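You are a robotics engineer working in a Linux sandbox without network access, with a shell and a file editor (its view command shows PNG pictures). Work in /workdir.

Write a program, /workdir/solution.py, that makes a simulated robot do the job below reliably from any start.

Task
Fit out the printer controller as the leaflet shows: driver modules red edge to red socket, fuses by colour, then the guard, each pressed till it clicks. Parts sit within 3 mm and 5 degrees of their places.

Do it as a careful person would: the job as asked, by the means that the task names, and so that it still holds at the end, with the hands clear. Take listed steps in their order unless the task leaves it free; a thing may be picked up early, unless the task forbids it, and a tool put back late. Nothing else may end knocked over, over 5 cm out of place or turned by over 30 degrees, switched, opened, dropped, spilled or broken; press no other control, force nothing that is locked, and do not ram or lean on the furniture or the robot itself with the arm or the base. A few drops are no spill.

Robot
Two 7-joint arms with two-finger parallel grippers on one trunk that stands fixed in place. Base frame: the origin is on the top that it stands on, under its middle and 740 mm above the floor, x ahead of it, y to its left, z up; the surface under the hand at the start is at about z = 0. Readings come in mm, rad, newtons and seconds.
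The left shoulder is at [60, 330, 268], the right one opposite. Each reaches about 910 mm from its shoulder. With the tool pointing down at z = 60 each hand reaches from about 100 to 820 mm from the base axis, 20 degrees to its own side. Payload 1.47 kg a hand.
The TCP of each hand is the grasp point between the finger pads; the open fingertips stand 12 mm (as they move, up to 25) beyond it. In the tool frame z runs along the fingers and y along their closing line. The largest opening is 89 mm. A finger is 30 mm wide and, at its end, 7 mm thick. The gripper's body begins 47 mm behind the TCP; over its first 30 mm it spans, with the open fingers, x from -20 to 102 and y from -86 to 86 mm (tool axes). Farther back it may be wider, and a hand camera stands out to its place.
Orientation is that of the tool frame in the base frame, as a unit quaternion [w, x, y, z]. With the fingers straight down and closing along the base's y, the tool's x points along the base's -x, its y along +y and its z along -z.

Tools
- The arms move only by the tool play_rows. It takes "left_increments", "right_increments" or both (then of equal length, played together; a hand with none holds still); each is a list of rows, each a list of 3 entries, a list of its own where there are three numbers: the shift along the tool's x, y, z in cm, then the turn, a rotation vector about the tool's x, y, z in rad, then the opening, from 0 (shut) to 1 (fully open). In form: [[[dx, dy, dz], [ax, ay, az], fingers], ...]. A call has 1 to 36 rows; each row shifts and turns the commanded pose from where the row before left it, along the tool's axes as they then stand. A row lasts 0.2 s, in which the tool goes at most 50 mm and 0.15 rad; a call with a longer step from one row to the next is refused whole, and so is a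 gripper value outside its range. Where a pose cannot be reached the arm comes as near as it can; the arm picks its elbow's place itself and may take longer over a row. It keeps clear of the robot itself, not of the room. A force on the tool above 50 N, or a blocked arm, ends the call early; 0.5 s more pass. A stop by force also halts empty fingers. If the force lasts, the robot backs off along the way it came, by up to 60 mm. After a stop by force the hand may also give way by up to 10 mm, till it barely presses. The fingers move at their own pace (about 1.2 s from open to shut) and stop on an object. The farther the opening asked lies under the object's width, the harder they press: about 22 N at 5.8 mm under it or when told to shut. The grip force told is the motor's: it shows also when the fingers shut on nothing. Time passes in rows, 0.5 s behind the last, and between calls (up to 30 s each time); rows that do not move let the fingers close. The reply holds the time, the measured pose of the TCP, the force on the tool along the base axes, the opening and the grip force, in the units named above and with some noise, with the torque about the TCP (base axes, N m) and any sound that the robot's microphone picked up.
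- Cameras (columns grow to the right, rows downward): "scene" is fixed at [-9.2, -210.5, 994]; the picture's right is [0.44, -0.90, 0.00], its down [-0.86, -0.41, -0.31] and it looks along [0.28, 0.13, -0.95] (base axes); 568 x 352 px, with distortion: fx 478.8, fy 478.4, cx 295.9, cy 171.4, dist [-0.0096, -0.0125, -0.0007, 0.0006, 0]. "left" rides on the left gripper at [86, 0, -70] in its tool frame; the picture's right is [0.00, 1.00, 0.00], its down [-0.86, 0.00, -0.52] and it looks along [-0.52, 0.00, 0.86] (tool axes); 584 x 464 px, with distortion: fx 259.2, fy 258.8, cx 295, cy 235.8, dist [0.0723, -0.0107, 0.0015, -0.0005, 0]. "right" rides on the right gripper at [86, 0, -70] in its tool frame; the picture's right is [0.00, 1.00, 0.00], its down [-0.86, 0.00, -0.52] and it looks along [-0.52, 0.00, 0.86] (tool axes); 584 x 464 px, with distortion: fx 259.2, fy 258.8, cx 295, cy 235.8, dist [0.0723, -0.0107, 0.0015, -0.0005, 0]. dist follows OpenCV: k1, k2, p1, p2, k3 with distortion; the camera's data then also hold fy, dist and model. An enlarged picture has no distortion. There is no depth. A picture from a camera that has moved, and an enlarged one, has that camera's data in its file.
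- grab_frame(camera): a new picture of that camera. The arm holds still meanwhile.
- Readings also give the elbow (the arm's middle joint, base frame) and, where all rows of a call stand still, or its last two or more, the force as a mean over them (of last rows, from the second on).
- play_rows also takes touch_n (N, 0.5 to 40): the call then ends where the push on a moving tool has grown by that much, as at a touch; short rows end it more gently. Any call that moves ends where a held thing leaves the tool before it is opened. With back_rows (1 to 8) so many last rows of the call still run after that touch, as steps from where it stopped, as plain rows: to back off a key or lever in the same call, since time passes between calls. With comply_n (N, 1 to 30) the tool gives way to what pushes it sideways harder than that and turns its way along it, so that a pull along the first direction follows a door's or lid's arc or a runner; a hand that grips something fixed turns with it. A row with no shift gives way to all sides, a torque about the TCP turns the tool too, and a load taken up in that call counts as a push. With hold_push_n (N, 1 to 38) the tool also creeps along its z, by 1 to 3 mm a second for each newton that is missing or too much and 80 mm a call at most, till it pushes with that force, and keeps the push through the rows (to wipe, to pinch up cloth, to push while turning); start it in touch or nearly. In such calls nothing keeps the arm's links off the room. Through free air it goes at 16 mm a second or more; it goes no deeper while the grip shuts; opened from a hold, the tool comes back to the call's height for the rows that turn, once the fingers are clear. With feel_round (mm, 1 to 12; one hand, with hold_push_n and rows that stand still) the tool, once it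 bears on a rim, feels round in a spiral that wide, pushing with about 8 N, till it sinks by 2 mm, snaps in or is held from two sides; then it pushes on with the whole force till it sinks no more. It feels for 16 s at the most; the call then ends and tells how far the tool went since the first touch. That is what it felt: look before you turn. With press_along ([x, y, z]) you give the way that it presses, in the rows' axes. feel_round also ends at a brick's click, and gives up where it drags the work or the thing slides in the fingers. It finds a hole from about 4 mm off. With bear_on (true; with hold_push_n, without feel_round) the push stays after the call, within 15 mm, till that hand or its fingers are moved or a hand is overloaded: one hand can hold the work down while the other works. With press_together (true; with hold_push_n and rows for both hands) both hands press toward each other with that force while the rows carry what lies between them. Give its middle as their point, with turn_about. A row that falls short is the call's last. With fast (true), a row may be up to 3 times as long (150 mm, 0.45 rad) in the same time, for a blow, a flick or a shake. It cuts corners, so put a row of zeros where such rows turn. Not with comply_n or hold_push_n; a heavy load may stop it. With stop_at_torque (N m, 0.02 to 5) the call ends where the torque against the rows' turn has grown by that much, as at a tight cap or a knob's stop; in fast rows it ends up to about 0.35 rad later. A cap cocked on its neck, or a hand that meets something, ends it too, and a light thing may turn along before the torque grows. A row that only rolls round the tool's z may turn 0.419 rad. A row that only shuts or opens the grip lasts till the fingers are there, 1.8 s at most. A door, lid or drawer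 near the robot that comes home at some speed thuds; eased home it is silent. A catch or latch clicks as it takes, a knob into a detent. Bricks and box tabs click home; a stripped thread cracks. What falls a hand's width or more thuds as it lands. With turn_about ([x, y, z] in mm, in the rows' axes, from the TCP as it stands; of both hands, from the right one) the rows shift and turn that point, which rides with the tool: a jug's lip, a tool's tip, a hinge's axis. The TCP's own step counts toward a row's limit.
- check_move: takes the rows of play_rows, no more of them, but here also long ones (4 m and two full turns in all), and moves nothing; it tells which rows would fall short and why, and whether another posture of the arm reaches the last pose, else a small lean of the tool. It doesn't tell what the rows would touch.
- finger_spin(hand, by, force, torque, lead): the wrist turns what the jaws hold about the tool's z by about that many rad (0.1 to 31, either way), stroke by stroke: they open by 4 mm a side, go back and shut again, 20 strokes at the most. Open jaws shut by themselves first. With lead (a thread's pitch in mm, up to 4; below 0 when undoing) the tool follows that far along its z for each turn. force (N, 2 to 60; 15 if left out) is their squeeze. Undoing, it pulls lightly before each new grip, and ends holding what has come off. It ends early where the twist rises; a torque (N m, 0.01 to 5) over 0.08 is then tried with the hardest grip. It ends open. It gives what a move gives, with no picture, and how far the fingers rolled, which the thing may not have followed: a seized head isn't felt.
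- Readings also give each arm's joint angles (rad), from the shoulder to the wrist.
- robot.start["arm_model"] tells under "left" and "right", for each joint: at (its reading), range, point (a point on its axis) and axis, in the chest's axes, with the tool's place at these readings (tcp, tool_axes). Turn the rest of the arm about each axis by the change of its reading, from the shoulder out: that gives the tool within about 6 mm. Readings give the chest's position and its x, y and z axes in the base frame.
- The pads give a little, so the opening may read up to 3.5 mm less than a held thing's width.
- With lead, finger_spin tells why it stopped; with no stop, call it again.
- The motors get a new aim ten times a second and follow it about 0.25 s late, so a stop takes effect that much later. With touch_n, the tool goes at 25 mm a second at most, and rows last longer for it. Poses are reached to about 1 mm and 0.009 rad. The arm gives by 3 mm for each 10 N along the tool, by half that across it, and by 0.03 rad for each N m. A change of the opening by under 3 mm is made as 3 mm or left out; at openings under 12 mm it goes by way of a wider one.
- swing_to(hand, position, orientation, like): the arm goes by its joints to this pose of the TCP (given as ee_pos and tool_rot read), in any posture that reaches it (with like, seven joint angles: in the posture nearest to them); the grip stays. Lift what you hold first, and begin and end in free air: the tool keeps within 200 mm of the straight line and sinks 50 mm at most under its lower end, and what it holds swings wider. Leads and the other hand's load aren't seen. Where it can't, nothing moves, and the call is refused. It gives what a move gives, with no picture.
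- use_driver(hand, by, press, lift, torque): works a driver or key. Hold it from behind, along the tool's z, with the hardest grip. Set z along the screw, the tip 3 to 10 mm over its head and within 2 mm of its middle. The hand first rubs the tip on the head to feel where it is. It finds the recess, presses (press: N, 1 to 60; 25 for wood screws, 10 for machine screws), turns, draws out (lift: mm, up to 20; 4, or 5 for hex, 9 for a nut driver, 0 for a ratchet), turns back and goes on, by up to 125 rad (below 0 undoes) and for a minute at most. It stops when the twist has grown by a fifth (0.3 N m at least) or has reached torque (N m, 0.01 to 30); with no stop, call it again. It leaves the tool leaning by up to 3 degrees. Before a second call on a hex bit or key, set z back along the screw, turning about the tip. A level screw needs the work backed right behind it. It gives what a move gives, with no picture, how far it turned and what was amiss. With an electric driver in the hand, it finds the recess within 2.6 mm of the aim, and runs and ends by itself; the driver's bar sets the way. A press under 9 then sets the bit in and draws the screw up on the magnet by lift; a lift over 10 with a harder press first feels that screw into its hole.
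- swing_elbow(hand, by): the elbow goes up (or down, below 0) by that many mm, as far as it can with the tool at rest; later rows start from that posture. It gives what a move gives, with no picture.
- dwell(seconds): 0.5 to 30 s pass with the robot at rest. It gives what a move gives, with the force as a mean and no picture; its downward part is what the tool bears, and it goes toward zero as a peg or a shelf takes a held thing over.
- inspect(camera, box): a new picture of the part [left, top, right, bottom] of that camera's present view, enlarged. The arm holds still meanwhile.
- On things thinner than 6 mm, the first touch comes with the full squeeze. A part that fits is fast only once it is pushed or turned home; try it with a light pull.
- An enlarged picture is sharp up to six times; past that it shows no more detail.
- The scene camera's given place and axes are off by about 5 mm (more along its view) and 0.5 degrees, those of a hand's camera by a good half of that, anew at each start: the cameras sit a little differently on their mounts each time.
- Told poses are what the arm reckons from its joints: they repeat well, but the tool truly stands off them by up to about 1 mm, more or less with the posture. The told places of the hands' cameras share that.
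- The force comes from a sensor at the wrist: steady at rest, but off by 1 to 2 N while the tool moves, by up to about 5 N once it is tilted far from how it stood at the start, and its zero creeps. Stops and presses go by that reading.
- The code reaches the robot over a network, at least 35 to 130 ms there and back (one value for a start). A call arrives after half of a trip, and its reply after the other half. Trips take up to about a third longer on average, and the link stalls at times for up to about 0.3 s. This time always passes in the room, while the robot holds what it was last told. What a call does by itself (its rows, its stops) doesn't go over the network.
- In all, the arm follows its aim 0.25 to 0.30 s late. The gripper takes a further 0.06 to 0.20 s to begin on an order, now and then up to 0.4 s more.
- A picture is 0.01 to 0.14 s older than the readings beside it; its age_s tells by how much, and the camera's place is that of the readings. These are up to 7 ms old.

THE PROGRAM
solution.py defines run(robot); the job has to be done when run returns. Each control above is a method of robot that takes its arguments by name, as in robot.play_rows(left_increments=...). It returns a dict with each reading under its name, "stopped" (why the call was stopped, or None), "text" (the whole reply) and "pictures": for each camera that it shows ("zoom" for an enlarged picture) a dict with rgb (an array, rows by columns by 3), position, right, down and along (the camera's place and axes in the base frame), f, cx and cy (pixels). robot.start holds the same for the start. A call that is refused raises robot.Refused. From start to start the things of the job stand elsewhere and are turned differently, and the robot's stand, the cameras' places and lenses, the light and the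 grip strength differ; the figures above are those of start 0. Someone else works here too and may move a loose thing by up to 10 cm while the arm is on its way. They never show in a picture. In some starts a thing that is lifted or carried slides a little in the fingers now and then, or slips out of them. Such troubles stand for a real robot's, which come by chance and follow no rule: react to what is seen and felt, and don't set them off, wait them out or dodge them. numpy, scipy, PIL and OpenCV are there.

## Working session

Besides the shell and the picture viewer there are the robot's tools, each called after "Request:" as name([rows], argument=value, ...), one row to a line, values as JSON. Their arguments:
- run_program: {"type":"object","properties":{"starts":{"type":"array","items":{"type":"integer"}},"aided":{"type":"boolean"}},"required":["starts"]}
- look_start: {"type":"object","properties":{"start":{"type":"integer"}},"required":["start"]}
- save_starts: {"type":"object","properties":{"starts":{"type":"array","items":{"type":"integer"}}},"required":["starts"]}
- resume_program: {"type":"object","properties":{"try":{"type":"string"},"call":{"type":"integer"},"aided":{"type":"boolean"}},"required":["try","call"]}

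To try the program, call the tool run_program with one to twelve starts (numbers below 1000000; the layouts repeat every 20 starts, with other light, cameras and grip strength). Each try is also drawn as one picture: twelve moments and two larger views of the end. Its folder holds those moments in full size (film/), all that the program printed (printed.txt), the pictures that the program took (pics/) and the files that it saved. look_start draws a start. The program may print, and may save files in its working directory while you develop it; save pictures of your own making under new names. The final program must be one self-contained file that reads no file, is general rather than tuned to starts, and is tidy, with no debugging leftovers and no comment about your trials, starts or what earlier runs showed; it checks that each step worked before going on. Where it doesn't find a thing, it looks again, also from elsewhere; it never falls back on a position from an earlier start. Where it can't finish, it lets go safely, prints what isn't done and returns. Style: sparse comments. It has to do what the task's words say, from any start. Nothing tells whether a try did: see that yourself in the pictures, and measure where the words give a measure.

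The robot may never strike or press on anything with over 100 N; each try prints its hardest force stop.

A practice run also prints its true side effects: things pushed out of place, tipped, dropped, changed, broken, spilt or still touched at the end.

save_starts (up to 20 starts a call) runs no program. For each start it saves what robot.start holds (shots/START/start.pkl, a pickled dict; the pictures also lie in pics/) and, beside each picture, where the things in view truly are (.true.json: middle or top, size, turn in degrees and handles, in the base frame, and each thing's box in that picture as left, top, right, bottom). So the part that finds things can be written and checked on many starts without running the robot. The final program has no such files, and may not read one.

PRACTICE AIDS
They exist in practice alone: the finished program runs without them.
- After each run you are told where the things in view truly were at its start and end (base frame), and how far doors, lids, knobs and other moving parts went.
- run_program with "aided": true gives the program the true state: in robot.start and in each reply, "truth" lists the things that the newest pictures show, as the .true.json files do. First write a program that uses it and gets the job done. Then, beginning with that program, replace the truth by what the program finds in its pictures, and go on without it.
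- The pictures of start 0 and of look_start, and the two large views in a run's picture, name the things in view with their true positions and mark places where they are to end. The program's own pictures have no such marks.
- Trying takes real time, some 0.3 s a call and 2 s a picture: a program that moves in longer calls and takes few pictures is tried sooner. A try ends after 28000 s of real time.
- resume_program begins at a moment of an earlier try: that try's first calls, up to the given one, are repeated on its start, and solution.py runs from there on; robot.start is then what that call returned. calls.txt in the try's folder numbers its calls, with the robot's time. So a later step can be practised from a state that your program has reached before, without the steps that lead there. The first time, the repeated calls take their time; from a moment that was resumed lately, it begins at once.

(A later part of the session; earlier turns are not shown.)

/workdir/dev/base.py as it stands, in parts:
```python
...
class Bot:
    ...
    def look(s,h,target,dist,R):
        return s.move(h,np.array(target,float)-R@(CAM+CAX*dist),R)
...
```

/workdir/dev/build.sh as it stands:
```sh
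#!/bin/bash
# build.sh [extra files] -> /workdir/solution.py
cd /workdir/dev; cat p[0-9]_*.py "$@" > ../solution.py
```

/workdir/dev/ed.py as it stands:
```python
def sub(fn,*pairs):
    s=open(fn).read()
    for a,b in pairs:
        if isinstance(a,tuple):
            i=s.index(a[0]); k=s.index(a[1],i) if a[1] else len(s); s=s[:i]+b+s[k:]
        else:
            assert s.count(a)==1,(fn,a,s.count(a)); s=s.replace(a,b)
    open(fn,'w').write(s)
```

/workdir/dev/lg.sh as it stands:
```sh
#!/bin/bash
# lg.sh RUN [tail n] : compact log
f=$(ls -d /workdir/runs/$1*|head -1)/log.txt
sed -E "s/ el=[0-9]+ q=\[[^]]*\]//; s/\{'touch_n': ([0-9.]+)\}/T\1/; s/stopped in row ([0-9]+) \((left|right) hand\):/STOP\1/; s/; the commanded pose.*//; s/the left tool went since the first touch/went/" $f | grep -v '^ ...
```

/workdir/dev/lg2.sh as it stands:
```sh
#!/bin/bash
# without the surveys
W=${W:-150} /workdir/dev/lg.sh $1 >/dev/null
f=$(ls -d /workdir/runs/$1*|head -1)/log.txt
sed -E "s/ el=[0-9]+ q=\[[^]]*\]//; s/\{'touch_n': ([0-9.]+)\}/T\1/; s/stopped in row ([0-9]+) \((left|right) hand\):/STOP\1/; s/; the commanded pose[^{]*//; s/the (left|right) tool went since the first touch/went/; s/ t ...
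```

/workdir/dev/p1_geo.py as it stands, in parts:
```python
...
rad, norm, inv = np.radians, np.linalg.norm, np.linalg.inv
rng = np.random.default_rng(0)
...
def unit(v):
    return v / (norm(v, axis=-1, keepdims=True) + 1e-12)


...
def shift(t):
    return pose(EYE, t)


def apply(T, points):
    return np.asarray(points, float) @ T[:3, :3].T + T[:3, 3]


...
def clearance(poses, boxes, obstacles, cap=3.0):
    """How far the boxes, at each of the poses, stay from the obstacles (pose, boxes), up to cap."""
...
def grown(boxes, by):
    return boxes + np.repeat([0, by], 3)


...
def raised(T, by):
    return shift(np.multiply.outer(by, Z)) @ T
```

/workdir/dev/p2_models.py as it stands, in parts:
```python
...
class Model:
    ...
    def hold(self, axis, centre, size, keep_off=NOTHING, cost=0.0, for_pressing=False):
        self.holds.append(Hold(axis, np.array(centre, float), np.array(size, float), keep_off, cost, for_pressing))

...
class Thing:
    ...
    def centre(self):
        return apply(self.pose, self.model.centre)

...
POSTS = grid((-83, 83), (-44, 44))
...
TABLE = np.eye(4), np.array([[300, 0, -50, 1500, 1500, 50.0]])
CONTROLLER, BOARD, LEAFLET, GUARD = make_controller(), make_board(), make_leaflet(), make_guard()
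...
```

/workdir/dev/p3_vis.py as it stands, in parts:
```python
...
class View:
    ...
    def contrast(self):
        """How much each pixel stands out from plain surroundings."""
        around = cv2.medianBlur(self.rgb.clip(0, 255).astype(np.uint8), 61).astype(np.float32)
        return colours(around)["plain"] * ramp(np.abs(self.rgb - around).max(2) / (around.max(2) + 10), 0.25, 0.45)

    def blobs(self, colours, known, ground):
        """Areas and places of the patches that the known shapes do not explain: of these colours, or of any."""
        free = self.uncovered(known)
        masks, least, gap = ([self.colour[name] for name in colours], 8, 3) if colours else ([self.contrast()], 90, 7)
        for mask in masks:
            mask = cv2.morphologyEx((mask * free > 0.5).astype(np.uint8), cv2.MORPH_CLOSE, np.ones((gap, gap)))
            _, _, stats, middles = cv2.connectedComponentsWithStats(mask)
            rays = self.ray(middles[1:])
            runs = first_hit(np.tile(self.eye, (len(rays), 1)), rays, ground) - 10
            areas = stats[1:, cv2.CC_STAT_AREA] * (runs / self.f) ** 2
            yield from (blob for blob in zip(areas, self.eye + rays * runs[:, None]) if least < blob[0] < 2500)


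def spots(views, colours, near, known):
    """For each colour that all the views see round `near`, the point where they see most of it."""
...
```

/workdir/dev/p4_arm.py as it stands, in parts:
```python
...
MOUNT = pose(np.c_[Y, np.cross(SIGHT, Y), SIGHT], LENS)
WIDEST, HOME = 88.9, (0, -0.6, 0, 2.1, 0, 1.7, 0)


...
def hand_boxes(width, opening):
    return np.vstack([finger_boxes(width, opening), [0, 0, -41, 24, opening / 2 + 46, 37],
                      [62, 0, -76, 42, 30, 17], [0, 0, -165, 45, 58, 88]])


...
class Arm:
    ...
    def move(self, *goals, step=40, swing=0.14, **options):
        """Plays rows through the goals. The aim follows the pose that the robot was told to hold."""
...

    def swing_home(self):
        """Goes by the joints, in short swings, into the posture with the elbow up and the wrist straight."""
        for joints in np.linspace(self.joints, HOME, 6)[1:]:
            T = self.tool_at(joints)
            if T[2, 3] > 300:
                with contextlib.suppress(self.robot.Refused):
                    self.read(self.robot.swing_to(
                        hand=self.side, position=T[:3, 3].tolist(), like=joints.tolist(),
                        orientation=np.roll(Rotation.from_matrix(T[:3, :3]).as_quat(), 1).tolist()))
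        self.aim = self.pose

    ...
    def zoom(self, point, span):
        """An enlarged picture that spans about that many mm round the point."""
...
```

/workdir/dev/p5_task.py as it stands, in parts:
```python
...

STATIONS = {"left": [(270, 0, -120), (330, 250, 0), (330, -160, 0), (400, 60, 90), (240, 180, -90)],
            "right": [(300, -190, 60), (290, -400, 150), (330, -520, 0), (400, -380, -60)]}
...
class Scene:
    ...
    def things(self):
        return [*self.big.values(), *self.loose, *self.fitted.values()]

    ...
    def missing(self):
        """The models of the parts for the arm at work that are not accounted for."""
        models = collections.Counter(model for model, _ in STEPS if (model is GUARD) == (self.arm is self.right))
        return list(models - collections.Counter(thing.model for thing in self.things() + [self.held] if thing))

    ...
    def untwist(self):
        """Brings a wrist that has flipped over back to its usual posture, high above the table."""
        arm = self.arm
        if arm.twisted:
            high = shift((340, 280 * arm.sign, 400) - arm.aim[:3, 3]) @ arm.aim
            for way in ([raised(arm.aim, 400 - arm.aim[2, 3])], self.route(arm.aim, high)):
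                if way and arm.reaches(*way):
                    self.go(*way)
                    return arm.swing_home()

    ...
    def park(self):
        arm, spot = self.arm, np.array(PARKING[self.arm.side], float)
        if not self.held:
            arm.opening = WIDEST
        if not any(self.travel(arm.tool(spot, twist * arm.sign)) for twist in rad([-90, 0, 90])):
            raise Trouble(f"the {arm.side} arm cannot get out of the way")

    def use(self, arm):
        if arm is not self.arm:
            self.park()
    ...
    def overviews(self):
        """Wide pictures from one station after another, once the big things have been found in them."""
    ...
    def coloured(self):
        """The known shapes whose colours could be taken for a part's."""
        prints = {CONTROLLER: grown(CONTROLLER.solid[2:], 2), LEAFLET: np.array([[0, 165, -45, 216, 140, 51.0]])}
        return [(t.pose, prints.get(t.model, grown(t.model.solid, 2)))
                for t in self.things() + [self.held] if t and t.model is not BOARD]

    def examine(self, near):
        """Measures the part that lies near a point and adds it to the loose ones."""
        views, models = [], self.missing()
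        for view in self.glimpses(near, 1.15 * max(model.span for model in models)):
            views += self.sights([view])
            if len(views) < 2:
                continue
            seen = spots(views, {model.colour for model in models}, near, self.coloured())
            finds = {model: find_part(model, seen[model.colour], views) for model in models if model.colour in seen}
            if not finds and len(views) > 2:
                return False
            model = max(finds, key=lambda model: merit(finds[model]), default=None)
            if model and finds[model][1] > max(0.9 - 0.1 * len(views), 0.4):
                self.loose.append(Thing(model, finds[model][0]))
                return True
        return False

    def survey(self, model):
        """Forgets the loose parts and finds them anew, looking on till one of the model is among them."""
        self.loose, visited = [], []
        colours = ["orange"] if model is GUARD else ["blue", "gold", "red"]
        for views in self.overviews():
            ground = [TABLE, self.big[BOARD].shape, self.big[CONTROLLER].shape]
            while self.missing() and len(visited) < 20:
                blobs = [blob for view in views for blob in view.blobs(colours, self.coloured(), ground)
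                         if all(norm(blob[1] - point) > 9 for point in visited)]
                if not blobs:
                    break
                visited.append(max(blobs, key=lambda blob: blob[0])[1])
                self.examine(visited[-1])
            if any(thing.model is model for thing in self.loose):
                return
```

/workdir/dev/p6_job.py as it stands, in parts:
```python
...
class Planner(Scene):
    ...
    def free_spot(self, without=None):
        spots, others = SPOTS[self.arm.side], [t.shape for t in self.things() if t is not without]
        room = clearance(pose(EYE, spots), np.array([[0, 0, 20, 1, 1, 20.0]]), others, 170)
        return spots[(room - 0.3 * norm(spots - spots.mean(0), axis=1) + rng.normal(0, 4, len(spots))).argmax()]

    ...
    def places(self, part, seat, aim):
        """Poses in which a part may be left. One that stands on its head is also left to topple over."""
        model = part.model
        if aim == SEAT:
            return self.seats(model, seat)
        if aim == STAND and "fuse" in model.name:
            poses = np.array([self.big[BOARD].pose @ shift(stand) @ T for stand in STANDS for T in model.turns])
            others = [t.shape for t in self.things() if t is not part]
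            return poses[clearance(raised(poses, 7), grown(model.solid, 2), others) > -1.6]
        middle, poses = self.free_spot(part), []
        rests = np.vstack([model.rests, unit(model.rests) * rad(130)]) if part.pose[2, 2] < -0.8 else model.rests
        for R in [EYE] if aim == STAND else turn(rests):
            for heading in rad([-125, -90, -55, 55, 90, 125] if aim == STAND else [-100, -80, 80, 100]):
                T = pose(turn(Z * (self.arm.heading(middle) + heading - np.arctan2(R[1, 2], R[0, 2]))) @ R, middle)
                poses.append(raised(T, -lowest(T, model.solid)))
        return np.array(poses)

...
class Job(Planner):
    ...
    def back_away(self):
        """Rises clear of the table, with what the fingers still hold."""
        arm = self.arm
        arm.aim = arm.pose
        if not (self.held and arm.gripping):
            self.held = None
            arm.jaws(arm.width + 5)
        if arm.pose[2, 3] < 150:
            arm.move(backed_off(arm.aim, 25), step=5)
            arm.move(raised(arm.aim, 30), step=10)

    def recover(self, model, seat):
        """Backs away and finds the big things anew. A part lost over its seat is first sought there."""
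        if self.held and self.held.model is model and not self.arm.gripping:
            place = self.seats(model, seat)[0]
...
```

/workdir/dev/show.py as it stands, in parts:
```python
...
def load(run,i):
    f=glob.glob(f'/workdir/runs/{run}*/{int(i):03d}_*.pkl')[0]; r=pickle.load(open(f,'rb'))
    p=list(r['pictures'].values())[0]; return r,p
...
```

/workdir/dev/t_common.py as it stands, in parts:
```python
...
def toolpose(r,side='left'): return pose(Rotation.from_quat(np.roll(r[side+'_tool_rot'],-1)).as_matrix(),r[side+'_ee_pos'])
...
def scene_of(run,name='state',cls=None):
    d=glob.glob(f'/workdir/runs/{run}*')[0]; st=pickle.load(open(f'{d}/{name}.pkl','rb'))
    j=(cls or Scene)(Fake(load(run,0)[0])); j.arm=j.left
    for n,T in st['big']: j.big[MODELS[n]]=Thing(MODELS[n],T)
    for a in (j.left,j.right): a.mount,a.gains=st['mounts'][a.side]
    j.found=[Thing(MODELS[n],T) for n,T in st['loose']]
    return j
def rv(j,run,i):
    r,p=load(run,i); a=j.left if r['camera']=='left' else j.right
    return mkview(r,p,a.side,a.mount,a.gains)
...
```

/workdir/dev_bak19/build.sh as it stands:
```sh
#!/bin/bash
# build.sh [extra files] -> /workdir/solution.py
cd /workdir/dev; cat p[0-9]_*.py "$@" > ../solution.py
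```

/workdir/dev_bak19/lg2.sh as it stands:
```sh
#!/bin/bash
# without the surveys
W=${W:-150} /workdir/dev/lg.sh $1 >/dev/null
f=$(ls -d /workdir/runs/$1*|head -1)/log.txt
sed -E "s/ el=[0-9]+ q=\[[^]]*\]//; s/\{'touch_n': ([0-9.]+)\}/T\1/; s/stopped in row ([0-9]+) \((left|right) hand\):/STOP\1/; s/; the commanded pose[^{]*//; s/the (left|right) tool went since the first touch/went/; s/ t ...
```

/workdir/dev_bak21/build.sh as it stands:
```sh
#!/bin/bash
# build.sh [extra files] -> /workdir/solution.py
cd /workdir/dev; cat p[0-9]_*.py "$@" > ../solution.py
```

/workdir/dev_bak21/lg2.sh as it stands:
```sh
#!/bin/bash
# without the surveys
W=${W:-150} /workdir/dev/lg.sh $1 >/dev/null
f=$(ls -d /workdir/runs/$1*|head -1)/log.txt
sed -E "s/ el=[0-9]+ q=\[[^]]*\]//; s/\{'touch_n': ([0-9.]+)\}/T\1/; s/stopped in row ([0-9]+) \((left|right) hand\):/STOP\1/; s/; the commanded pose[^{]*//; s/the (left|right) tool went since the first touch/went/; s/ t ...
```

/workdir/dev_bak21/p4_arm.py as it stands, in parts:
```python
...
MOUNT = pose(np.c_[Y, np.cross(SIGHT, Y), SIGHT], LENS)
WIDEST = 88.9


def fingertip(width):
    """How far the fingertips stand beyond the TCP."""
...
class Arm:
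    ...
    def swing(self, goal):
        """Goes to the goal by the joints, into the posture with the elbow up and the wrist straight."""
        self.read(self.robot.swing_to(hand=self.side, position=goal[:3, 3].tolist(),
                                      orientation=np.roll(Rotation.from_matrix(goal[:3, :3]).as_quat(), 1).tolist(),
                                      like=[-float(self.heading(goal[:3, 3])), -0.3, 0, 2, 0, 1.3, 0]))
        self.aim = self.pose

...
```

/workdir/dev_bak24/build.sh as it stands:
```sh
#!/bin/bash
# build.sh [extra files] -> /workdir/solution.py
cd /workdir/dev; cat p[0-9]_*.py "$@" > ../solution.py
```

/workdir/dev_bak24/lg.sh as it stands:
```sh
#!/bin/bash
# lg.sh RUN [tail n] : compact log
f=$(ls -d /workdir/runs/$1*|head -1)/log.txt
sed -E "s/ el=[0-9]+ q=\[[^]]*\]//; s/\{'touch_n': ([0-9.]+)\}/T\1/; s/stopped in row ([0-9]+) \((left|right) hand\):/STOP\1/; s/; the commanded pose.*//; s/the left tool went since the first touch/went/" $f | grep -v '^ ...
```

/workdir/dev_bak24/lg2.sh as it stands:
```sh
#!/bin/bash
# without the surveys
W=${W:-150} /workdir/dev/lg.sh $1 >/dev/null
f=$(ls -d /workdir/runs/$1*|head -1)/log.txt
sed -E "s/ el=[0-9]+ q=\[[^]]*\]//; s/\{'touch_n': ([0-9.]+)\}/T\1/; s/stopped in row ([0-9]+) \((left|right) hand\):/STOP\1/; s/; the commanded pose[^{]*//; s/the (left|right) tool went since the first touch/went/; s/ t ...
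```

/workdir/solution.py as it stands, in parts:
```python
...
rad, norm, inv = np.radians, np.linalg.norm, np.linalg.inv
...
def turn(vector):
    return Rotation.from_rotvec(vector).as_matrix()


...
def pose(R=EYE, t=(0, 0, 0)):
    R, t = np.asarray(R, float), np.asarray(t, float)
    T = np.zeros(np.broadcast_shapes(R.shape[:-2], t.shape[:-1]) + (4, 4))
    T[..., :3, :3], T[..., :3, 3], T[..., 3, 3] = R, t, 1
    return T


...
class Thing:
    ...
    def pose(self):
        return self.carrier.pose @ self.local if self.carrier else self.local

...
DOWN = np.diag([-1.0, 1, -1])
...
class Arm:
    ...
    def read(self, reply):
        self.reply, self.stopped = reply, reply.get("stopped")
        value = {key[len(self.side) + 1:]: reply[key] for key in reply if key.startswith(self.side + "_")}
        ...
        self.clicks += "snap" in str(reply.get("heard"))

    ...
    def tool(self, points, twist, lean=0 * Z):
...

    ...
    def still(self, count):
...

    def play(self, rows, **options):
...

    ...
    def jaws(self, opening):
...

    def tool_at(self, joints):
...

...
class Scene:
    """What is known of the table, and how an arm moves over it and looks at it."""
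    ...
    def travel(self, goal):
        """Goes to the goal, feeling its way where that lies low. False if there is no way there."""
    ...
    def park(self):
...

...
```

```bash
cd /workdir/dev; grep -h -m1 -E "^\[[0-9]+\] r " ../runs/024_start*/log.txt | sed -E 's/.*p=/p=/' | cut -c1-120; for d in ../runs/024_start*; do awk '/^> calibrate/{exit} /^\[[0-9]+\] r /{l=$0} END{print l}' $d/log.txt | sed -E 's/.*el=/el=/'; done
cat > x10.py <<'E'


import re
def run(robot):
    j=Scene(robot); L,R=j.left,j.right; out=open('map.txt','w',buffering=1)
    j.park(); j.arm=L; j.travel(L.tool(np.array([380.,0,300]),0)); j.arm=R
    for name in ('e60','e120','swing','swing2'):
        if name[0]=='e':
            r=robot.swing_elbow(hand='right',by=-60); R.read(r); print(r['text'][:300],file=out)
        else:
            goal=(0.9,-0.8,-1.7,1.9,-0.7,1.2,-1.0) if name=='swing' else (1.5,-0.9,-1.9,1.7,-0.8,1.3,-1.0)
            for joints in np.linspace(R.joints,goal,4)[1:]:
                T=R.tool_at(joints)
                try: R.read(robot.swing_to(hand='right',position=T[:3,3].tolist(),like=joints.tolist(),orientation=np.roll(Rotation.from_matrix(T[:3,:3]).as_quat(),1).tolist()))
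                except robot.Refused as e: print('refused',e,file=out)
        print(name,R.pose[:3,3],R.pose[:3,2].round(2),np.round(R.joints,2),R.reply['right_elbow'],file=out)
        for w,lean in ((20,0),(88,0),(20,18)):
            L.jaws(w); L.play(L.still(4))
            for z in (75,140):
                if lean and z>75: continue
                for b in (20,55):
                    u=np.array([np.cos(rad(b)),np.sin(rad(b)),0]); row=[]
                    for h in range(-240,121,30):
                        Rm=turn(np.cross(Z,u)*rad(lean))@turn(Z*(rad(h)+np.pi))@DOWN
                        P=lambda r:pose(Rm,np.array([60,-330,z])+u*r)
                        hs=np.linspace(-45,h,5)
                        pre=[pose(turn(Z*(rad(a)+np.pi))@DOWN,(380,-50,200)) for a in hs[1:]]+[P(290)]
                        rows=L.rows(pre,400,1.2); n=len(rows)
                        rows=L.rows(pre+[P(r) for r in range(283,94,-7)],400,1.2)
                        r=robot.check_move(left_increments=rows).get('left hand would fall short')
                        if not r: row.append('  ok '); continue
                        m=re.search(r'\(row (\d+): ([^;]*)',str(r)); k=int(m.group(1))
                        row.append(f"{290-7*(k-n):4d}{'o' if 'other' in m.group(2) else 'b' if 'body' in m.group(2) else 'j' if 'joint' in m.group(2) else '?'}" if k>n else '  -- ')
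                    print(f'w{w} z{z:3d} b{b}',' '.join(row),'lean',lean,file=out)
    R.aim=R.pose
    print(j.travel(R.tool(np.array([300,-190,330.]),rad(60))) if j.travel(R.tool(np.array([290,-560,330.]),0)) else None,np.round(R.joints,2),file=out)
E
./build.sh x10.py; python3 -c "import ast;ast.parse(open('/workdir/solution.py').read())"
```

```text
p=[229.0, -659.7, 340.3] w=88.7/0 F=[-0.1, -0.2, 0.0] el=502 q=[0.2, -0.8, -0.9, 2.0, -0.6, 1.6, -1.0]  
p=[230.9, -659.9, 340.4] w=88.8/0 F=[-0.3, -0.1, -0.3] el=560 q=[-1.0, -0.4, -0.1, 2.1, -0.0, 1.4, -1.5]  
p=[230.1, -659.5, 341.2] w=88.8/0 F=[0.0, 0.0, -0.1] el=542 q=[-0.2, -0.5, -0.7, 2.1, -0.3, 1.5, -1.2]  
p=[230.7, -660.0, 341.5] w=88.8/0 F=[0.1, 0.1, -0.2] el=542 q=[-0.2, -0.5, -0.7, 2.1, -0.3, 1.5, -1.2]  
p=[229.9, -659.1, 340.3] w=88.9/0 F=[-0.1, 0.2, -0.3] el=555 q=[-0.5, -0.4, -0.4, 2.1, -0.2, 1.4, -1.4]  
p=[230.1, -660.0, 340.7] w=88.7/0 F=[0.2, 0.3, 0.2] el=559 q=[-0.8, -0.4, -0.3, 2.1, -0.1, 1.4, -1.5]  
p=[231.0, -660.1, 339.9] w=88.8/0 F=[0.0, 0.3, 0.4] el=543 q=[-0.2, -0.5, -0.7, 2.1, -0.3, 1.5, -1.2]  
p=[230.7, -660.1, 338.5] w=88.8/0 F=[0.0, 0.0, -0.1] el=522 q=[0.1, -0.7, -0.8, 2.1, -0.5, 1.6, -1.1]  
p=[230.6, -660.1, 340.0] w=88.8/0 F=[0.3, 0.0, 0.1] el=502 q=[0.2, -0.8, -0.9, 2.0, -0.6, 1.6, -1.0]  
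p=[231.1, -660.2, 340.4] w=89.0/0 F=[0.1, 0.0, 0.0] el=559 q=[-0.8, -0.4, -0.2, 2.1, -0.1, 1.4, -1.5]  
el=502 q=[0.2, -0.8, -0.9, 2.0, -0.6, 1.6, -1.0]  
el=560 q=[-1.0, -0.4, -0.1, 2.1, -0.0, 1.4, -1.5]  
el=542 q=[-0.2, -0.5, -0.7, 2.1, -0.3, 1.5, -1.2]  
el=542 q=[-0.2, -0.5, -0.7, 2.1, -0.3, 1.5, -1.2]  
el=555 q=[-0.5, -0.4, -0.4, 2.1, -0.2, 1.4, -1.4]  
el=559 q=[-0.8, -0.4, -0.3, 2.1, -0.1, 1.4, -1.5]  
el=543 q=[-0.2, -0.5, -0.7, 2.1, -0.3, 1.5, -1.2]  
el=522 q=[0.1, -0.7, -0.8, 2.1, -0.5, 1.6, -1.1]  
el=502 q=[0.2, -0.8, -0.9, 2.0, -0.6, 1.6, -1.0]  
el=559 q=[-0.8, -0.4, -0.2, 2.1, -0.1, 1.4, -1.5]  
```

Request:
run_program(starts=[30], aided=true)

```text
start 30: the program ran to its end; ended at 120 s after 568 calls; force stops 0; side effects: none; picture: runs/027_start30/film.png
truly, at the start (base frame, mm): printer controller middle [203.0, -172.0, 40.0], turned 166.0 degrees; blue driver module middle [246.0, 68.0, 16.0], turned 102.0 degrees; blue driver module middle [151.0, -36.0, 12.0], turned -177.0 degrees; blue driver module middle [258.0, -67.0, 7.0], turned 101.0 degrees; gold driver module middle [153.0, 90.0, 7.0], turned -45.0 degrees; red blade fuse middle [336.0, -54.0, 2.0], turned -113.0 degrees; blue blade fuse middle [337.0, 2.0, 2.0], turned -122.0 degrees; controller leaflet middle [471.0, -169.0, 133.0], turned -85.0 degrees; module board middle [240.0, 15.0, 10.0], turned -90.0 degrees; guard board middle [223.0, -387.0, 5.0], turned -71.0 degrees
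truly, at the end (base frame, mm): printer controller middle [203.0, -172.0, 40.0], turned 166.0 degrees; blue driver module middle [246.0, 68.0, 16.0], turned 102.0 degrees; blue driver module middle [151.0, -36.0, 12.0], turned -177.0 degrees; blue driver module middle [258.0, -67.0, 7.0], turned 101.0 degrees; gold driver module middle [153.0, 90.0, 7.0], turned -45.0 degrees; red blade fuse middle [336.0, -54.0, 2.0], turned -113.0 degrees; blue blade fuse middle [337.0, 2.0, 2.0], turned -122.0 degrees; board guard middle [197.0, -478.0, 20.0], turned -134.0 degrees; controller leaflet middle [471.0, -169.0, 133.0], turned -85.0 degrees; module board middle [240.0, 15.0, 10.0], turned -90.0 degrees; guard board middle [223.0, -387.0, 5.0], turned -71.0 degrees
```

```bash
cd /workdir/runs/027_start30; echo "heading:       -240  -210  -180  -150  -120   -90   -60   -30     0    30    60    90   120"; cat map.txt
```

```text
heading:       -240  -210  -180  -150  -120   -90   -60   -30     0    30    60    90   120
time: 17.1
left_ee_pos: [380.0, 0.1, 300.0]
left_tool_rot: [0.0, 0.921, -0.39, 0.001]
left_wrist_force: [0.3, 0.2, 0.2]
left_wrist_torque: [-0.02, 0.04, -0.01]
left_width: 88.9
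left_grip_force: 0.0
left_joint angles: [0.496, -0.072, 0.297, 1.911, 0.019, 1.297, -0.017]
left_elbow: [77.9, 302.9, 564.0
e60 [ 229.3 -659.7  340.3] [ 0.  0. -1.] [ 0.28 -0.8  -0.91  2.04 -0.6   1.65 -0.98] [-110.0, -421.0, 495.0]
w20 z 75 b20  129b  115b  164b  171b  129b  122b  129b  115b  122b  122b  115b  122b  129b lean 0
w20 z 75 b55  115o  122o  115o  150b  171b  136b  129o  129o  115o  115o  122o  115o  129b lean 0
w20 z140 b20  122o  122o  150o  164o  122o  122o  122o  108o  115o  115o  115o  122o  122o lean 0
w20 z140 b55  129o  129o  157o  178o  164o  129o  129o  129o  136o  136o  136o  122o  129b lean 0
w88 z 75 b20  150b  122b  164b  171b  129b  143b  150b  122b  122b  122b  115b  143b  150b lean 0
w88 z 75 b55  129b  143b  122o  150b  171b  136b  129o  143b  122o  115o  122o  115o  129b lean 0
w88 z140 b20  150o  122o  150o  164o  122o  136o  150o  115o  115o  115o  115o  136o  150o lean 0
w88 z140 b55  129o  143o  157o  178o  164o  129o  129o  143o  136o  136o  136o  122o  129b lean 0
w20 z 75 b20  115b  108b  129b  143o  108b  108b  115b  108b  108b  101b  108b  108b  115b lean 18
w20 z 75 b55  101b  101b  101b  115b  136o  108b  101b  101b  101b   ok    ok   101b  101b lean 18
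time: 38.6
left_ee_pos: [380.1, 0.1, 299.7]
left_tool_rot: [0.0, 0.921, -0.39, 0.001]
left_wrist_force: [0.2, 0.5, 0.1]
left_wrist_torque: [-0.07, 0.02, -0.01]
left_width: 19.9
left_grip_force: 0.1
left_joint angles: [0.496, -0.072, 0.297, 1.911, 0.019, 1.297, -0.017]
left_elbow: [77.9, 303.0, 564.1
e120 [ 229.3 -659.7  340. ] [ 0.  0. -1.] [ 0.55 -1.08 -0.91  2.   -0.81  1.87 -0.77] [-125.1, -493.0, 435.0]
w20 z 75 b20  129b  115b  164b  171b  129b  122b  129b  115b  122b  122b  115b  122b  129b lean 0
w20 z 75 b55  108o  122b  115b  150b  171b  136b  115b  122b  108o  115b  115b  115b  129b lean 0
w20 z140 b20  122o  115o  157o  164o  122o  122o  122o  115o  122o  122o  122o  122o  122o lean 0
w20 z140 b55  115o  122o  136o  164o  164o  129o  115o  122o  122o  122o  122o  115o  129b lean 0
w88 z 75 b20  150b  122b  164b  171b  129b  143b  150b  122b  122b  122b  115b  143b  150b lean 0
w88 z 75 b55  129b  143b  122b  150b  171b  136b  129b  143b  122b  115b  115b  115b  129b lean 0
w88 z140 b20  150o  115o  157o  164o  122o  143o  150o  115o  122o  122o  122o  143o  150o lean 0
w88 z140 b55  129o  150o  136o  164o  164o  129o  129o  150o  122o  122o  122o  115o  129b lean 0
w20 z 75 b20  115b  108b  136o  143o  108b  108b  115b  108b  108b  101b  108b  108b  115b lean 18
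w20 z 75 b55  101b  101b  101b  115b  136o  108b  101b  101b  101b  101b   ok   101b  101b lean 18
swing [ 328.5 -767.5  168.3] [ 0.12  0.09 -0.99] [ 0.9 -0.8 -1.7  1.9 -0.7  1.2 -1. ] [-33.0, -530.9, 467.0]
w20 z 75 b20  129b  115b  164b  171b  129b  122b  129b  115b  122b  122b  115b  122b  129b lean 0
w20 z 75 b55  108b  122b  115b  150b  171b  136b  115b  122b  108b  122o  122o  115b  129b lean 0
w20 z140 b20  122o  122o  157o  164o  115o  122o  122o  115o  129o  129o  122o  122o  122o lean 0
w20 z140 b55  115o  122o  115o  143o  164o  129o  115o  122o  108o  115o  115o  115o  129b lean 0
w88 z 75 b20  150b  122b  164b  171b  129b  143b  150b  122b  122b  122b  115b  143b  150b lean 0
w88 z 75 b55  129b  143b  122b  150b  171b  136b  129b  143b  122b  122o  122o  115b  129b lean 0
w88 z140 b20  143o  122o  157o  164o  115o  143o  143o  115o  129o  129o  122o  143o  143o lean 0
w88 z140 b55  136o  150o  122o  143o  164o  129o  136o  150o  122o  115o  115o  115o  136b lean 0
w20 z 75 b20  115b  108b  136o  143o  108b  108b  115b  108b  108b  101b  108b  108b  115b lean 18
w20 z 75 b55  101b  101b  101b  122b  143o  108b  101b  101b  101b  101b   ok   101b  101b lean 18
swing2 [ 478.7 -680.6  118. ] [-0.05  0.11 -0.99] [ 1.5  -0.91 -1.89  1.7  -0.81  1.31 -0.99] [91.9, -575.0, 434.1]
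w20 z 75 b20  129b  115b  164b  171b  129b  122b  129b  115b  122b  122b  115b  122b  129b lean 0
w20 z 75 b55  108o  122b  115b  150b  171b  136b  115b  122o  108o  122o  122o  115b  129b lean 0
w20 z140 b20  122o  115o  157o  157o  115o  115o  122o  115o  129o  129o  115o  122o  122o lean 0
w20 z140 b55  115o  122o  115o  150o  164o  122o  122o  122o  115o  122o  129o  122o  129b lean 0
w88 z 75 b20  150b  122b  164b  171b  129b  143b  150b  122b  122b  122b  115b  143b  150b lean 0
w88 z 75 b55  129b  143b  122b  150b  171b  136b  129b  143b  122b  122o  122o  115b  129b lean 0
w88 z140 b20  143o  115o  157o  157o  115o  136o  143o  115o  129o  129o  115o  136o  143o lean 0
w88 z140 b55  136o  150o  115o  150o  164o  122o  136o  150o  115o  122o  129o  122o  136b lean 0
w20 z 75 b20  115b  108b  129b  136b  108b  108b  115b  108b  108b  101b  108b  108b  108b lean 18
w20 z 75 b55  101b  101b  101b  122b  143o  108b  101b  101b  101b   ok    ok   101b  101b lean 18
True [ 0.55 -0.69 -0.02  2.34 -0.01  1.49 -1.03]
```

```bash
cd /workdir/dev; python3 - <<'E'
from ed import sub
sub('p4_arm.py',
("WIDEST, HOME = 88.9, (0, -0.6, 0, 2.1, 0, 1.7, 0)\n",
 "WIDEST = 88.9\n# Joint angles: elbow up and wrist straight; the right arm with its shoulder turned out of the left hand's way.\nHOME, ASIDE = (0, -0.6, 0, 2.1, 0, 1.7, 0), (0.3, -0.85, -0.9, 2.04, -0.62, 1.68, -0.96)\n"),
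('''    def swing_home(self):
        """Goes by the joints, in short swings, into the posture with the elbow up and the wrist straight."""
        for joints in np.linspace(self.joints, HOME, 6)[1:]:''','''    def swing(self, posture):
        """Goes into a posture by the joints, in short swings high above the table."""
        for joints in np.linspace(self.joints, posture, 6)[1:]:'''))
sub('p5_task.py',
("return arm.swing_home()","return arm.swing(HOME)"),
('''arm cannot get out of the way")
''','''arm cannot get out of the way")
        if arm is self.right:
            arm.swing(ASIDE)
'''),
("(330, -160, 0), (400, 60, 90), (240, 180, -90)]","(330, -160, 0), (520, 230, 0), (400, 60, 90), (240, 180, -90)]"),
(("        self.loose, visited = [], []\n",None),'''        self.loose, visited, close = [], [], []
        colours = ["orange"] if model is GUARD else ["blue", "gold", "red"]
        for wide in self.overviews():
            # A module on its head shows little colour from afar, so plain specks get a closer look.
            seen = self.patches(wide[-2:], colours)
            for point in self.patches(wide[-2:], []):
                if all(norm(point - other) > 25 for other in seen):
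                    seen.append(point)
                    close.append(self.arm.zoom(point, 100))
            while self.missing() and len(visited) < 25:
                points = [point for point in self.patches(wide + close, colours)
                          if all(norm(point - other) > 9 for other in visited)]
                if not points:
                    break
                visited.append(points[0])
                self.examine(points[0])
            if any(thing.model is model for thing in self.loose):
                return

'''),
("    def examine(self, near):",'''    def patches(self, views, colours):
        """The places of the blobs in the pictures, the largest first."""
        ground = [TABLE, self.big[BOARD].shape, self.big[CONTROLLER].shape]
        known = self.coloured() + [(t.pose, grown(t.model.solid, 8)) for t in self.big.values() if not colours]
        blobs = [blob for view in views for blob in view.blobs(colours, known, ground)]
        return [point for _, point in sorted(blobs, key=lambda blob: -blob[0])]

    def examine(self, near):'''))
sub('p3_vis.py',("([self.contrast()], 90, 7)","([self.contrast()], 180, 7)"))
sub('p6_job.py',
("[-100, -80, 80, 100]","[-120, -105, 90, 110]"),
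("        return spots[(room - 0.3 * norm(spots - spots.mean(0), axis=1) + rng.normal(0, 4, len(spots))).argmax()]",
 "        central = -0.3 * np.abs(spots - spots.mean(0) * X).sum(1)\n        return spots[(room + central + rng.normal(0, 4, len(spots))).argmax()]"),
('''            arm.move(raised(arm.aim, 30), step=10)
''','''            arm.move(raised(arm.aim, 30), step=10)
        away = (arm.pose[:3, 3] - arm.shoulder * (1, -1, 1)) * (1, 1, 0)
        if norm(away) < 220:
            arm.move(shift(50 * unit(away) + 15 * Z) @ arm.aim, step=5, touch_n=4)
'''),
('"""Rises clear of the table, with what the fingers still hold."""','"""Rises clear of the table and of the other arm, with what the fingers still hold."""'))
E
cat > t_speck.py <<'E'
from t_common import *
for run in sys.argv[1:]:
    d=glob.glob(f'/workdir/runs/{run}*')[0]
    j=scene_of(run,'state'); wide=[rv(j,run,i) for i in ((203,204) if '30' in run else (0,1))]
    seen=j.patches(wide,['blue','gold','red']); n=0; o=[]
    for p in j.patches(wide,[]):
        if all(norm(p-q)>25 for q in seen): seen.append(p); o.append(p.round().astype(int).tolist()[:2])
    print(run,o,j.free_spot(),j.big[BOARD].centre.round())
E
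python3 t_speck.py 024_start{30,21,26,28,29,31,32,33,34,35}
```

```text
Traceback (most recent call last):
  File "/workdir/dev/t_speck.py", line 8, in <module>
    print(run,o,j.free_spot(),j.big[BOARD].centre.round())
                ^^^^^^^^^^^
AttributeError: 'Scene' object has no attribute 'free_spot'
```

```bash
cd /workdir/dev; W=170 ./lg2.sh 024_start28 | grep -B14 -A3 "TROUBLE" | head -120
```

```text
[119] l 3 p=[315.6, -207.6, 80.3] w=14.7/25 F=[-0.4, 1.3, 2.6] 
[120] l 3 p=[315.5, -207.6, 80.3] w=14.7/25 F=[0.1, 0.2, 0.5] 
[121] l 4 p=[315.6, -207.6, 80.2] w=23.9/0 F=[0.1, 0.3, 0.1] 
[122] l 7 p=[315.5, -207.1, 105.3] w=23.9/0 F=[0.2, 0.2, 0.0] 
< insert 73s 
 refit controller 0.92 d=[ 0.09 -0.03 -0.01] 0.1deg zoom#28
 refit controller 0.85 d=[-0.04 -0.08 0.02] 0.0deg zoom#29
 track blue module 0.84 d=[ 0.06 -0.05 -0.38] 0.5deg zoom#29
< is_home 14s True off [-0.07 0.13 -0.52] tilt 0.7
< secure 14s 
< plan 15s blue module at [ 253. -135. 7.] tilt 97 -> lay axis 1 w 20.4 open 29.4 lean 2 twist -24 hold at [ 9. 0. 20.] phi 95
[131] l 11 p=[252.8, -134.1, 119.9] w=29.7/0 F=[0.2, 0.3, -0.1] 
[132] l 16 T5 p=[253.4, -133.5, 51.9] w=29.7/0 F=[0.1, 0.2, 0.3] 
 track blue module 0.17 d=[0.01 0.03 0.02] 0.2deg zoom#30
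!!! TROUBLE in pick: the blue module is no longer where it was z#30
[134] l 4 p=[253.4, -133.5, 51.9] w=34.7/0 F=[0.1, 0.2, 0.2] 
[135] l 7 p=[252.9, -133.6, 76.7] w=34.7/0 F=[0.2, 0.1, 0.2] 
< survey 100s 
< plan 15s blue module at [ 253. -135. 6.] tilt 97 -> lay axis 1 w 20.4 open 29.4 lean 2 twist -24 hold at [ 9. 0. 20.7] phi 95
[174] l 11 p=[252.0, -132.9, 120.5] w=29.7/0 F=[0.1, 0.1, 0.3] 
[175] l 16 T5 p=[251.6, -132.8, 51.5] w=29.7/0 F=[0.2, 0.4, 0.1] 
 track blue module 0.33 d=[ 0. -0.01 -0.01] 0.1deg zoom#43
!!! TROUBLE in pick: the blue module is no longer where it was z#43
[177] l 4 p=[251.6, -132.8, 51.5] w=34.5/0 F=[0.2, 0.4, 0.1] 
[178] l 7 p=[251.5, -132.4, 76.9] w=34.5/0 F=[0.1, 0.5, 0.1] 
< survey 98s 
--
[636] l 7 p=[270.9, -202.2, 100.8] w=14.0/0 F=[0.2, 0.0, 0.3] 
< insert 46s 
 refit controller 0.78 d=[ 0.18 0.13 -0.05] 0.0deg zoom#122
 refit controller 0.94 d=[ 0.14 0.07 -0.02] 0.0deg zoom#123
 track red fuse 0.84 d=[ 0.05 -0.11 -0.12] 0.7deg zoom#123
< is_home 7s True off [ 0.07 -0.02 -0.17] tilt 0.8
< secure 7s 
< plan 2s blue fuse at [345. -28. 11.] tilt 87 -> stand axis 0 w 19.2 open 28.2 lean 52 twist 143 hold at [-12. 0. 25.2] phi 35
[645] l 27 p=[344.1, -42.7, 81.6] w=28.1/0 F=[0.4, 0.3, 0.3] 
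[646] l 7 T5 p=[344.4, -42.8, 61.1] w=28.1/0 F=[-0.1, 0.7, 0.8] 
 track blue fuse 0.81 d=[ 0.74 -0.59 -0.01] 0.3deg zoom#124
[648] l 6 T4 p=[346.0, -43.6, 45.4] w=28.1/0 F=[0.1, 0.7, 0.5] 
[649] l 15 T3.5 p=[346.2, -43.9, 41.3] w=28.1/0 F=[-0.7, 2.7, 2.3] STOP7
[650] l 3 p=[345.3, -43.3, 42.4] w=28.1/0 F=[-0.2, 0.8, 0.8] 
!!! TROUBLE in pick: the fingers met something on their way to the blue fuse z#124
[651] l 4 p=[345.3, -43.3, 42.3] w=32.9/0 F=[0.0, 0.6, 0.4] 
[652] l 7 p=[345.7, -43.6, 66.8] w=32.9/0 F=[-0.2, 0.9, 0.3] 
< survey 28s 
< plan 3s blue fuse at [346. -29. 11.] tilt 86 -> stand axis 0 w 19.2 open 28.2 lean 51 twist 143 hold at [-12. 0. 25.2] phi 35
[667] l 27 p=[346.2, -43.2, 82.8] w=28.3/0 F=[0.0, 0.3, 0.3] 
[668] l 7 T5 p=[346.1, -42.9, 61.1] w=28.1/0 F=[0.3, 0.7, 0.5] 
 track blue fuse 0.88 d=[-0. 0.08 0.01] 0.2deg zoom#129
[670] l 6 T4 p=[345.9, -43.2, 46.4] w=28.1/0 F=[0.3, 0.2, 0.2] 
[671] l 16 T3.5 p=[345.8, -43.5, 41.9] w=28.3/0 F=[-0.6, 1.4, 1.4] STOP7
[672] l 3 p=[346.0, -43.4, 42.6] w=28.3/0 F=[-0.5, 2.2, 1.5] 
[673] l 3 p=[346.0, -43.5, 42.6] w=28.3/0 F=[-0.3, 1.9, 1.2] 
[674] l 3 p=[346.0, -43.6, 42.6] w=28.3/0 F=[0.0, 1.4, 1.1] 
!!! TROUBLE in pick: the fingers met something on their way to the blue fuse z#129
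[675] l 4 p=[346.0, -43.6, 42.6] w=33.1/0 F=[0.0, 0.5, 0.3] 
[676] l 7 p=[346.2, -43.4, 68.0] w=33.1/0 F=[-0.2, 0.7, 0.3] 
< survey 28s 
< plan 2s blue fuse at [346. -29. 11.] tilt 86 -> stand axis 0 w 19.2 open 28.2 lean 51 twist 143 hold at [-12. 0. 25.2] phi 35
[691] l 27 p=[346.0, -43.7, 83.4] w=28.1/0 F=[0.1, 0.4, 0.5] 
[692] l 7 T5 p=[346.0, -43.3, 62.4] w=28.1/0 F=[-0.1, 0.2, 0.5] 
 track blue fuse 0.74 d=[-0.01 -0.11 -0.02] 0.2deg zoom#134
[694] l 6 T4 p=[346.1, -43.3, 47.8] w=28.1/0 F=[0.4, 0.1, 0.0] 
[695] l 17 T3.5 p=[346.1, -43.2, 42.5] w=28.1/0 F=[-0.4, 1.2, 1.3] STOP7
[696] l 3 p=[346.2, -43.2, 43.6] w=28.1/0 F=[0.0, 0.5, 0.6] 
!!! TROUBLE in pick: the fingers met something on their way to the blue fuse z#134
[697] l 4 p=[346.2, -43.3, 43.5] w=32.9/0 F=[0.0, 0.6, 0.6] 
[698] l 7 p=[346.3, -43.1, 68.4] w=32.9/0 F=[0.0, 0.3, 0.2] 
< survey 27s 
```

```bash
cd /workdir/dev; sed -i "s/j=scene_of(run,'state');/j=scene_of(run,'state',Job);/" t_speck.py; python3 t_speck.py 024_start{30,21,26,28,29,31,32,33,34,35}; cat > t_met.py <<'E'
from t_common import *
def look(run,i,p):
    j=scene_of(run,f'trouble{i+1}',Job); j.loose=j.found; r=load(run,i)[0]; T=toolpose(r); T[:3,3]=p; w=r['left_width']
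    hand=hand_boxes(w,w)
    for t in j.things():
        g=[clearance(T[None],b[None],[(t.pose,t.model.bulk)],40)[0] for b in hand]
        wr=j.arm.clearance(T[None],np.zeros((1,6)),[(t.pose,t.model.bulk)],40)[0]
        print(t.model.name,np.round(g,1),round(wr,1))
    print('table',np.round([clearance(T[None],b[None],[TABLE],40)[0] for b in hand],1), j.arm.clearance(T[None],np.zeros((1,6))-(0,0,99,0,0,0),[TABLE],90))
    print('posts in tool frame',apply(inv(T)@j.big[CONTROLLER].pose,np.c_[POSTS,[39]*4]).round())
    print(r['left_joint angles'],r['left_elbow'])
look(sys.argv[1],int(sys.argv[2]),eval(sys.argv[3]))
E
python3 t_met.py 024_start28 129 "(346.0, -43.5, 42.3)"; grep -B4 "TROUBLE in pick: the fingers met" ../runs/024_start35/log.txt ../runs/021*/log.txt | sed -E 's/ el=.*//' | cut -c1-170
```

```text
024_start30 [[590, 246], [83, 298], [513, 227], [224, 545], [689, 195], [233, 613], [338, 487], [612, 309]] [390. 240.   0.] [241.  14.   9.]
024_start21 [[213, -301], [219, -15]] [390. 330.   0.] [239.  64.   9.]
024_start26 [[301, -340]] [390. 285.   0.] [238.  15.   9.]
024_start28 [] [390. 240.   0.] [290. -35.   9.]
024_start29 [[220, -272], [332, -281]] [390. 375.   0.] [294. 117.   9.]
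controller [40.  40.  40.  40.  40.  40.   5.1] 40.0
leaflet [40. 40. 40. 40. 33. 40. 40.] 40.0
board [ 6.3 15.3  6.1 15.2  7.2 40.  40. ] 26.1
blue fuse [ 4.4 10.9  4.5 11.1 28.4 40.  40. ] 27.6
table [14.9 23.9 14.7 23.7 25.8 40.  40. ] [90.]
posts in tool frame [[ -51.  -95. -121.]
 [ -53.   -7. -124.]
 [-155. -102. -250.]
 [-157.  -14. -253.]]
[1.347, 0.922, -0.354, 1.326, -0.147, 1.719, 2.62] [136.1, 77.0, 406.0]
../runs/024_start35/log.txt-[257] l 15 {'touch_n': 5} t=519.7 p=[180.6, -68.4, 61.0] w=27.2/0 F=[0.2, 0.1, 0.4]
../runs/024_start35/log.txt-   track blue module 0.88 d=[0.01 0.08 0.05] 0.6deg zoom#47
../runs/024_start35/log.txt-[259] l 6 {'touch_n': 4} t=521.7 p=[175.9, -70.1, 47.1] w=27.2/0 F=[0.2, 0.3, 0.4]
../runs/024_start35/log.txt-[260] l 16 {'touch_n': 3.5} t=525.6 p=[173.1, -72.0, 33.3] w=27.2/0 F=[-0.1, 0.1, 0.5]
../runs/024_start35/log.txt:!!! TROUBLE in pick: the fingers met something on their way to the blue module z#47Traceback (most recent call last):
  File "/workdir/dev/t_speck.py", line 4, in <module>
    j=scene_of(run,'state',Job); wide=[rv(j,run,i) for i in ((203,204) if '30' in run else (0,1))]
  File "/workdir/dev/t_common.py", line 29, in scene_of
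    d=glob.glob(f'/workdir/runs/{run}*')[0]; st=pickle.load(open(f'{d}/{name}.pkl','rb'))
                                                            ~~~~^^^^^^^^^^^^^^^^^^^^^^^^
FileNotFoundError: [Errno 2] No such file or directory: '/workdir/runs/024_start31/state.pkl'
```

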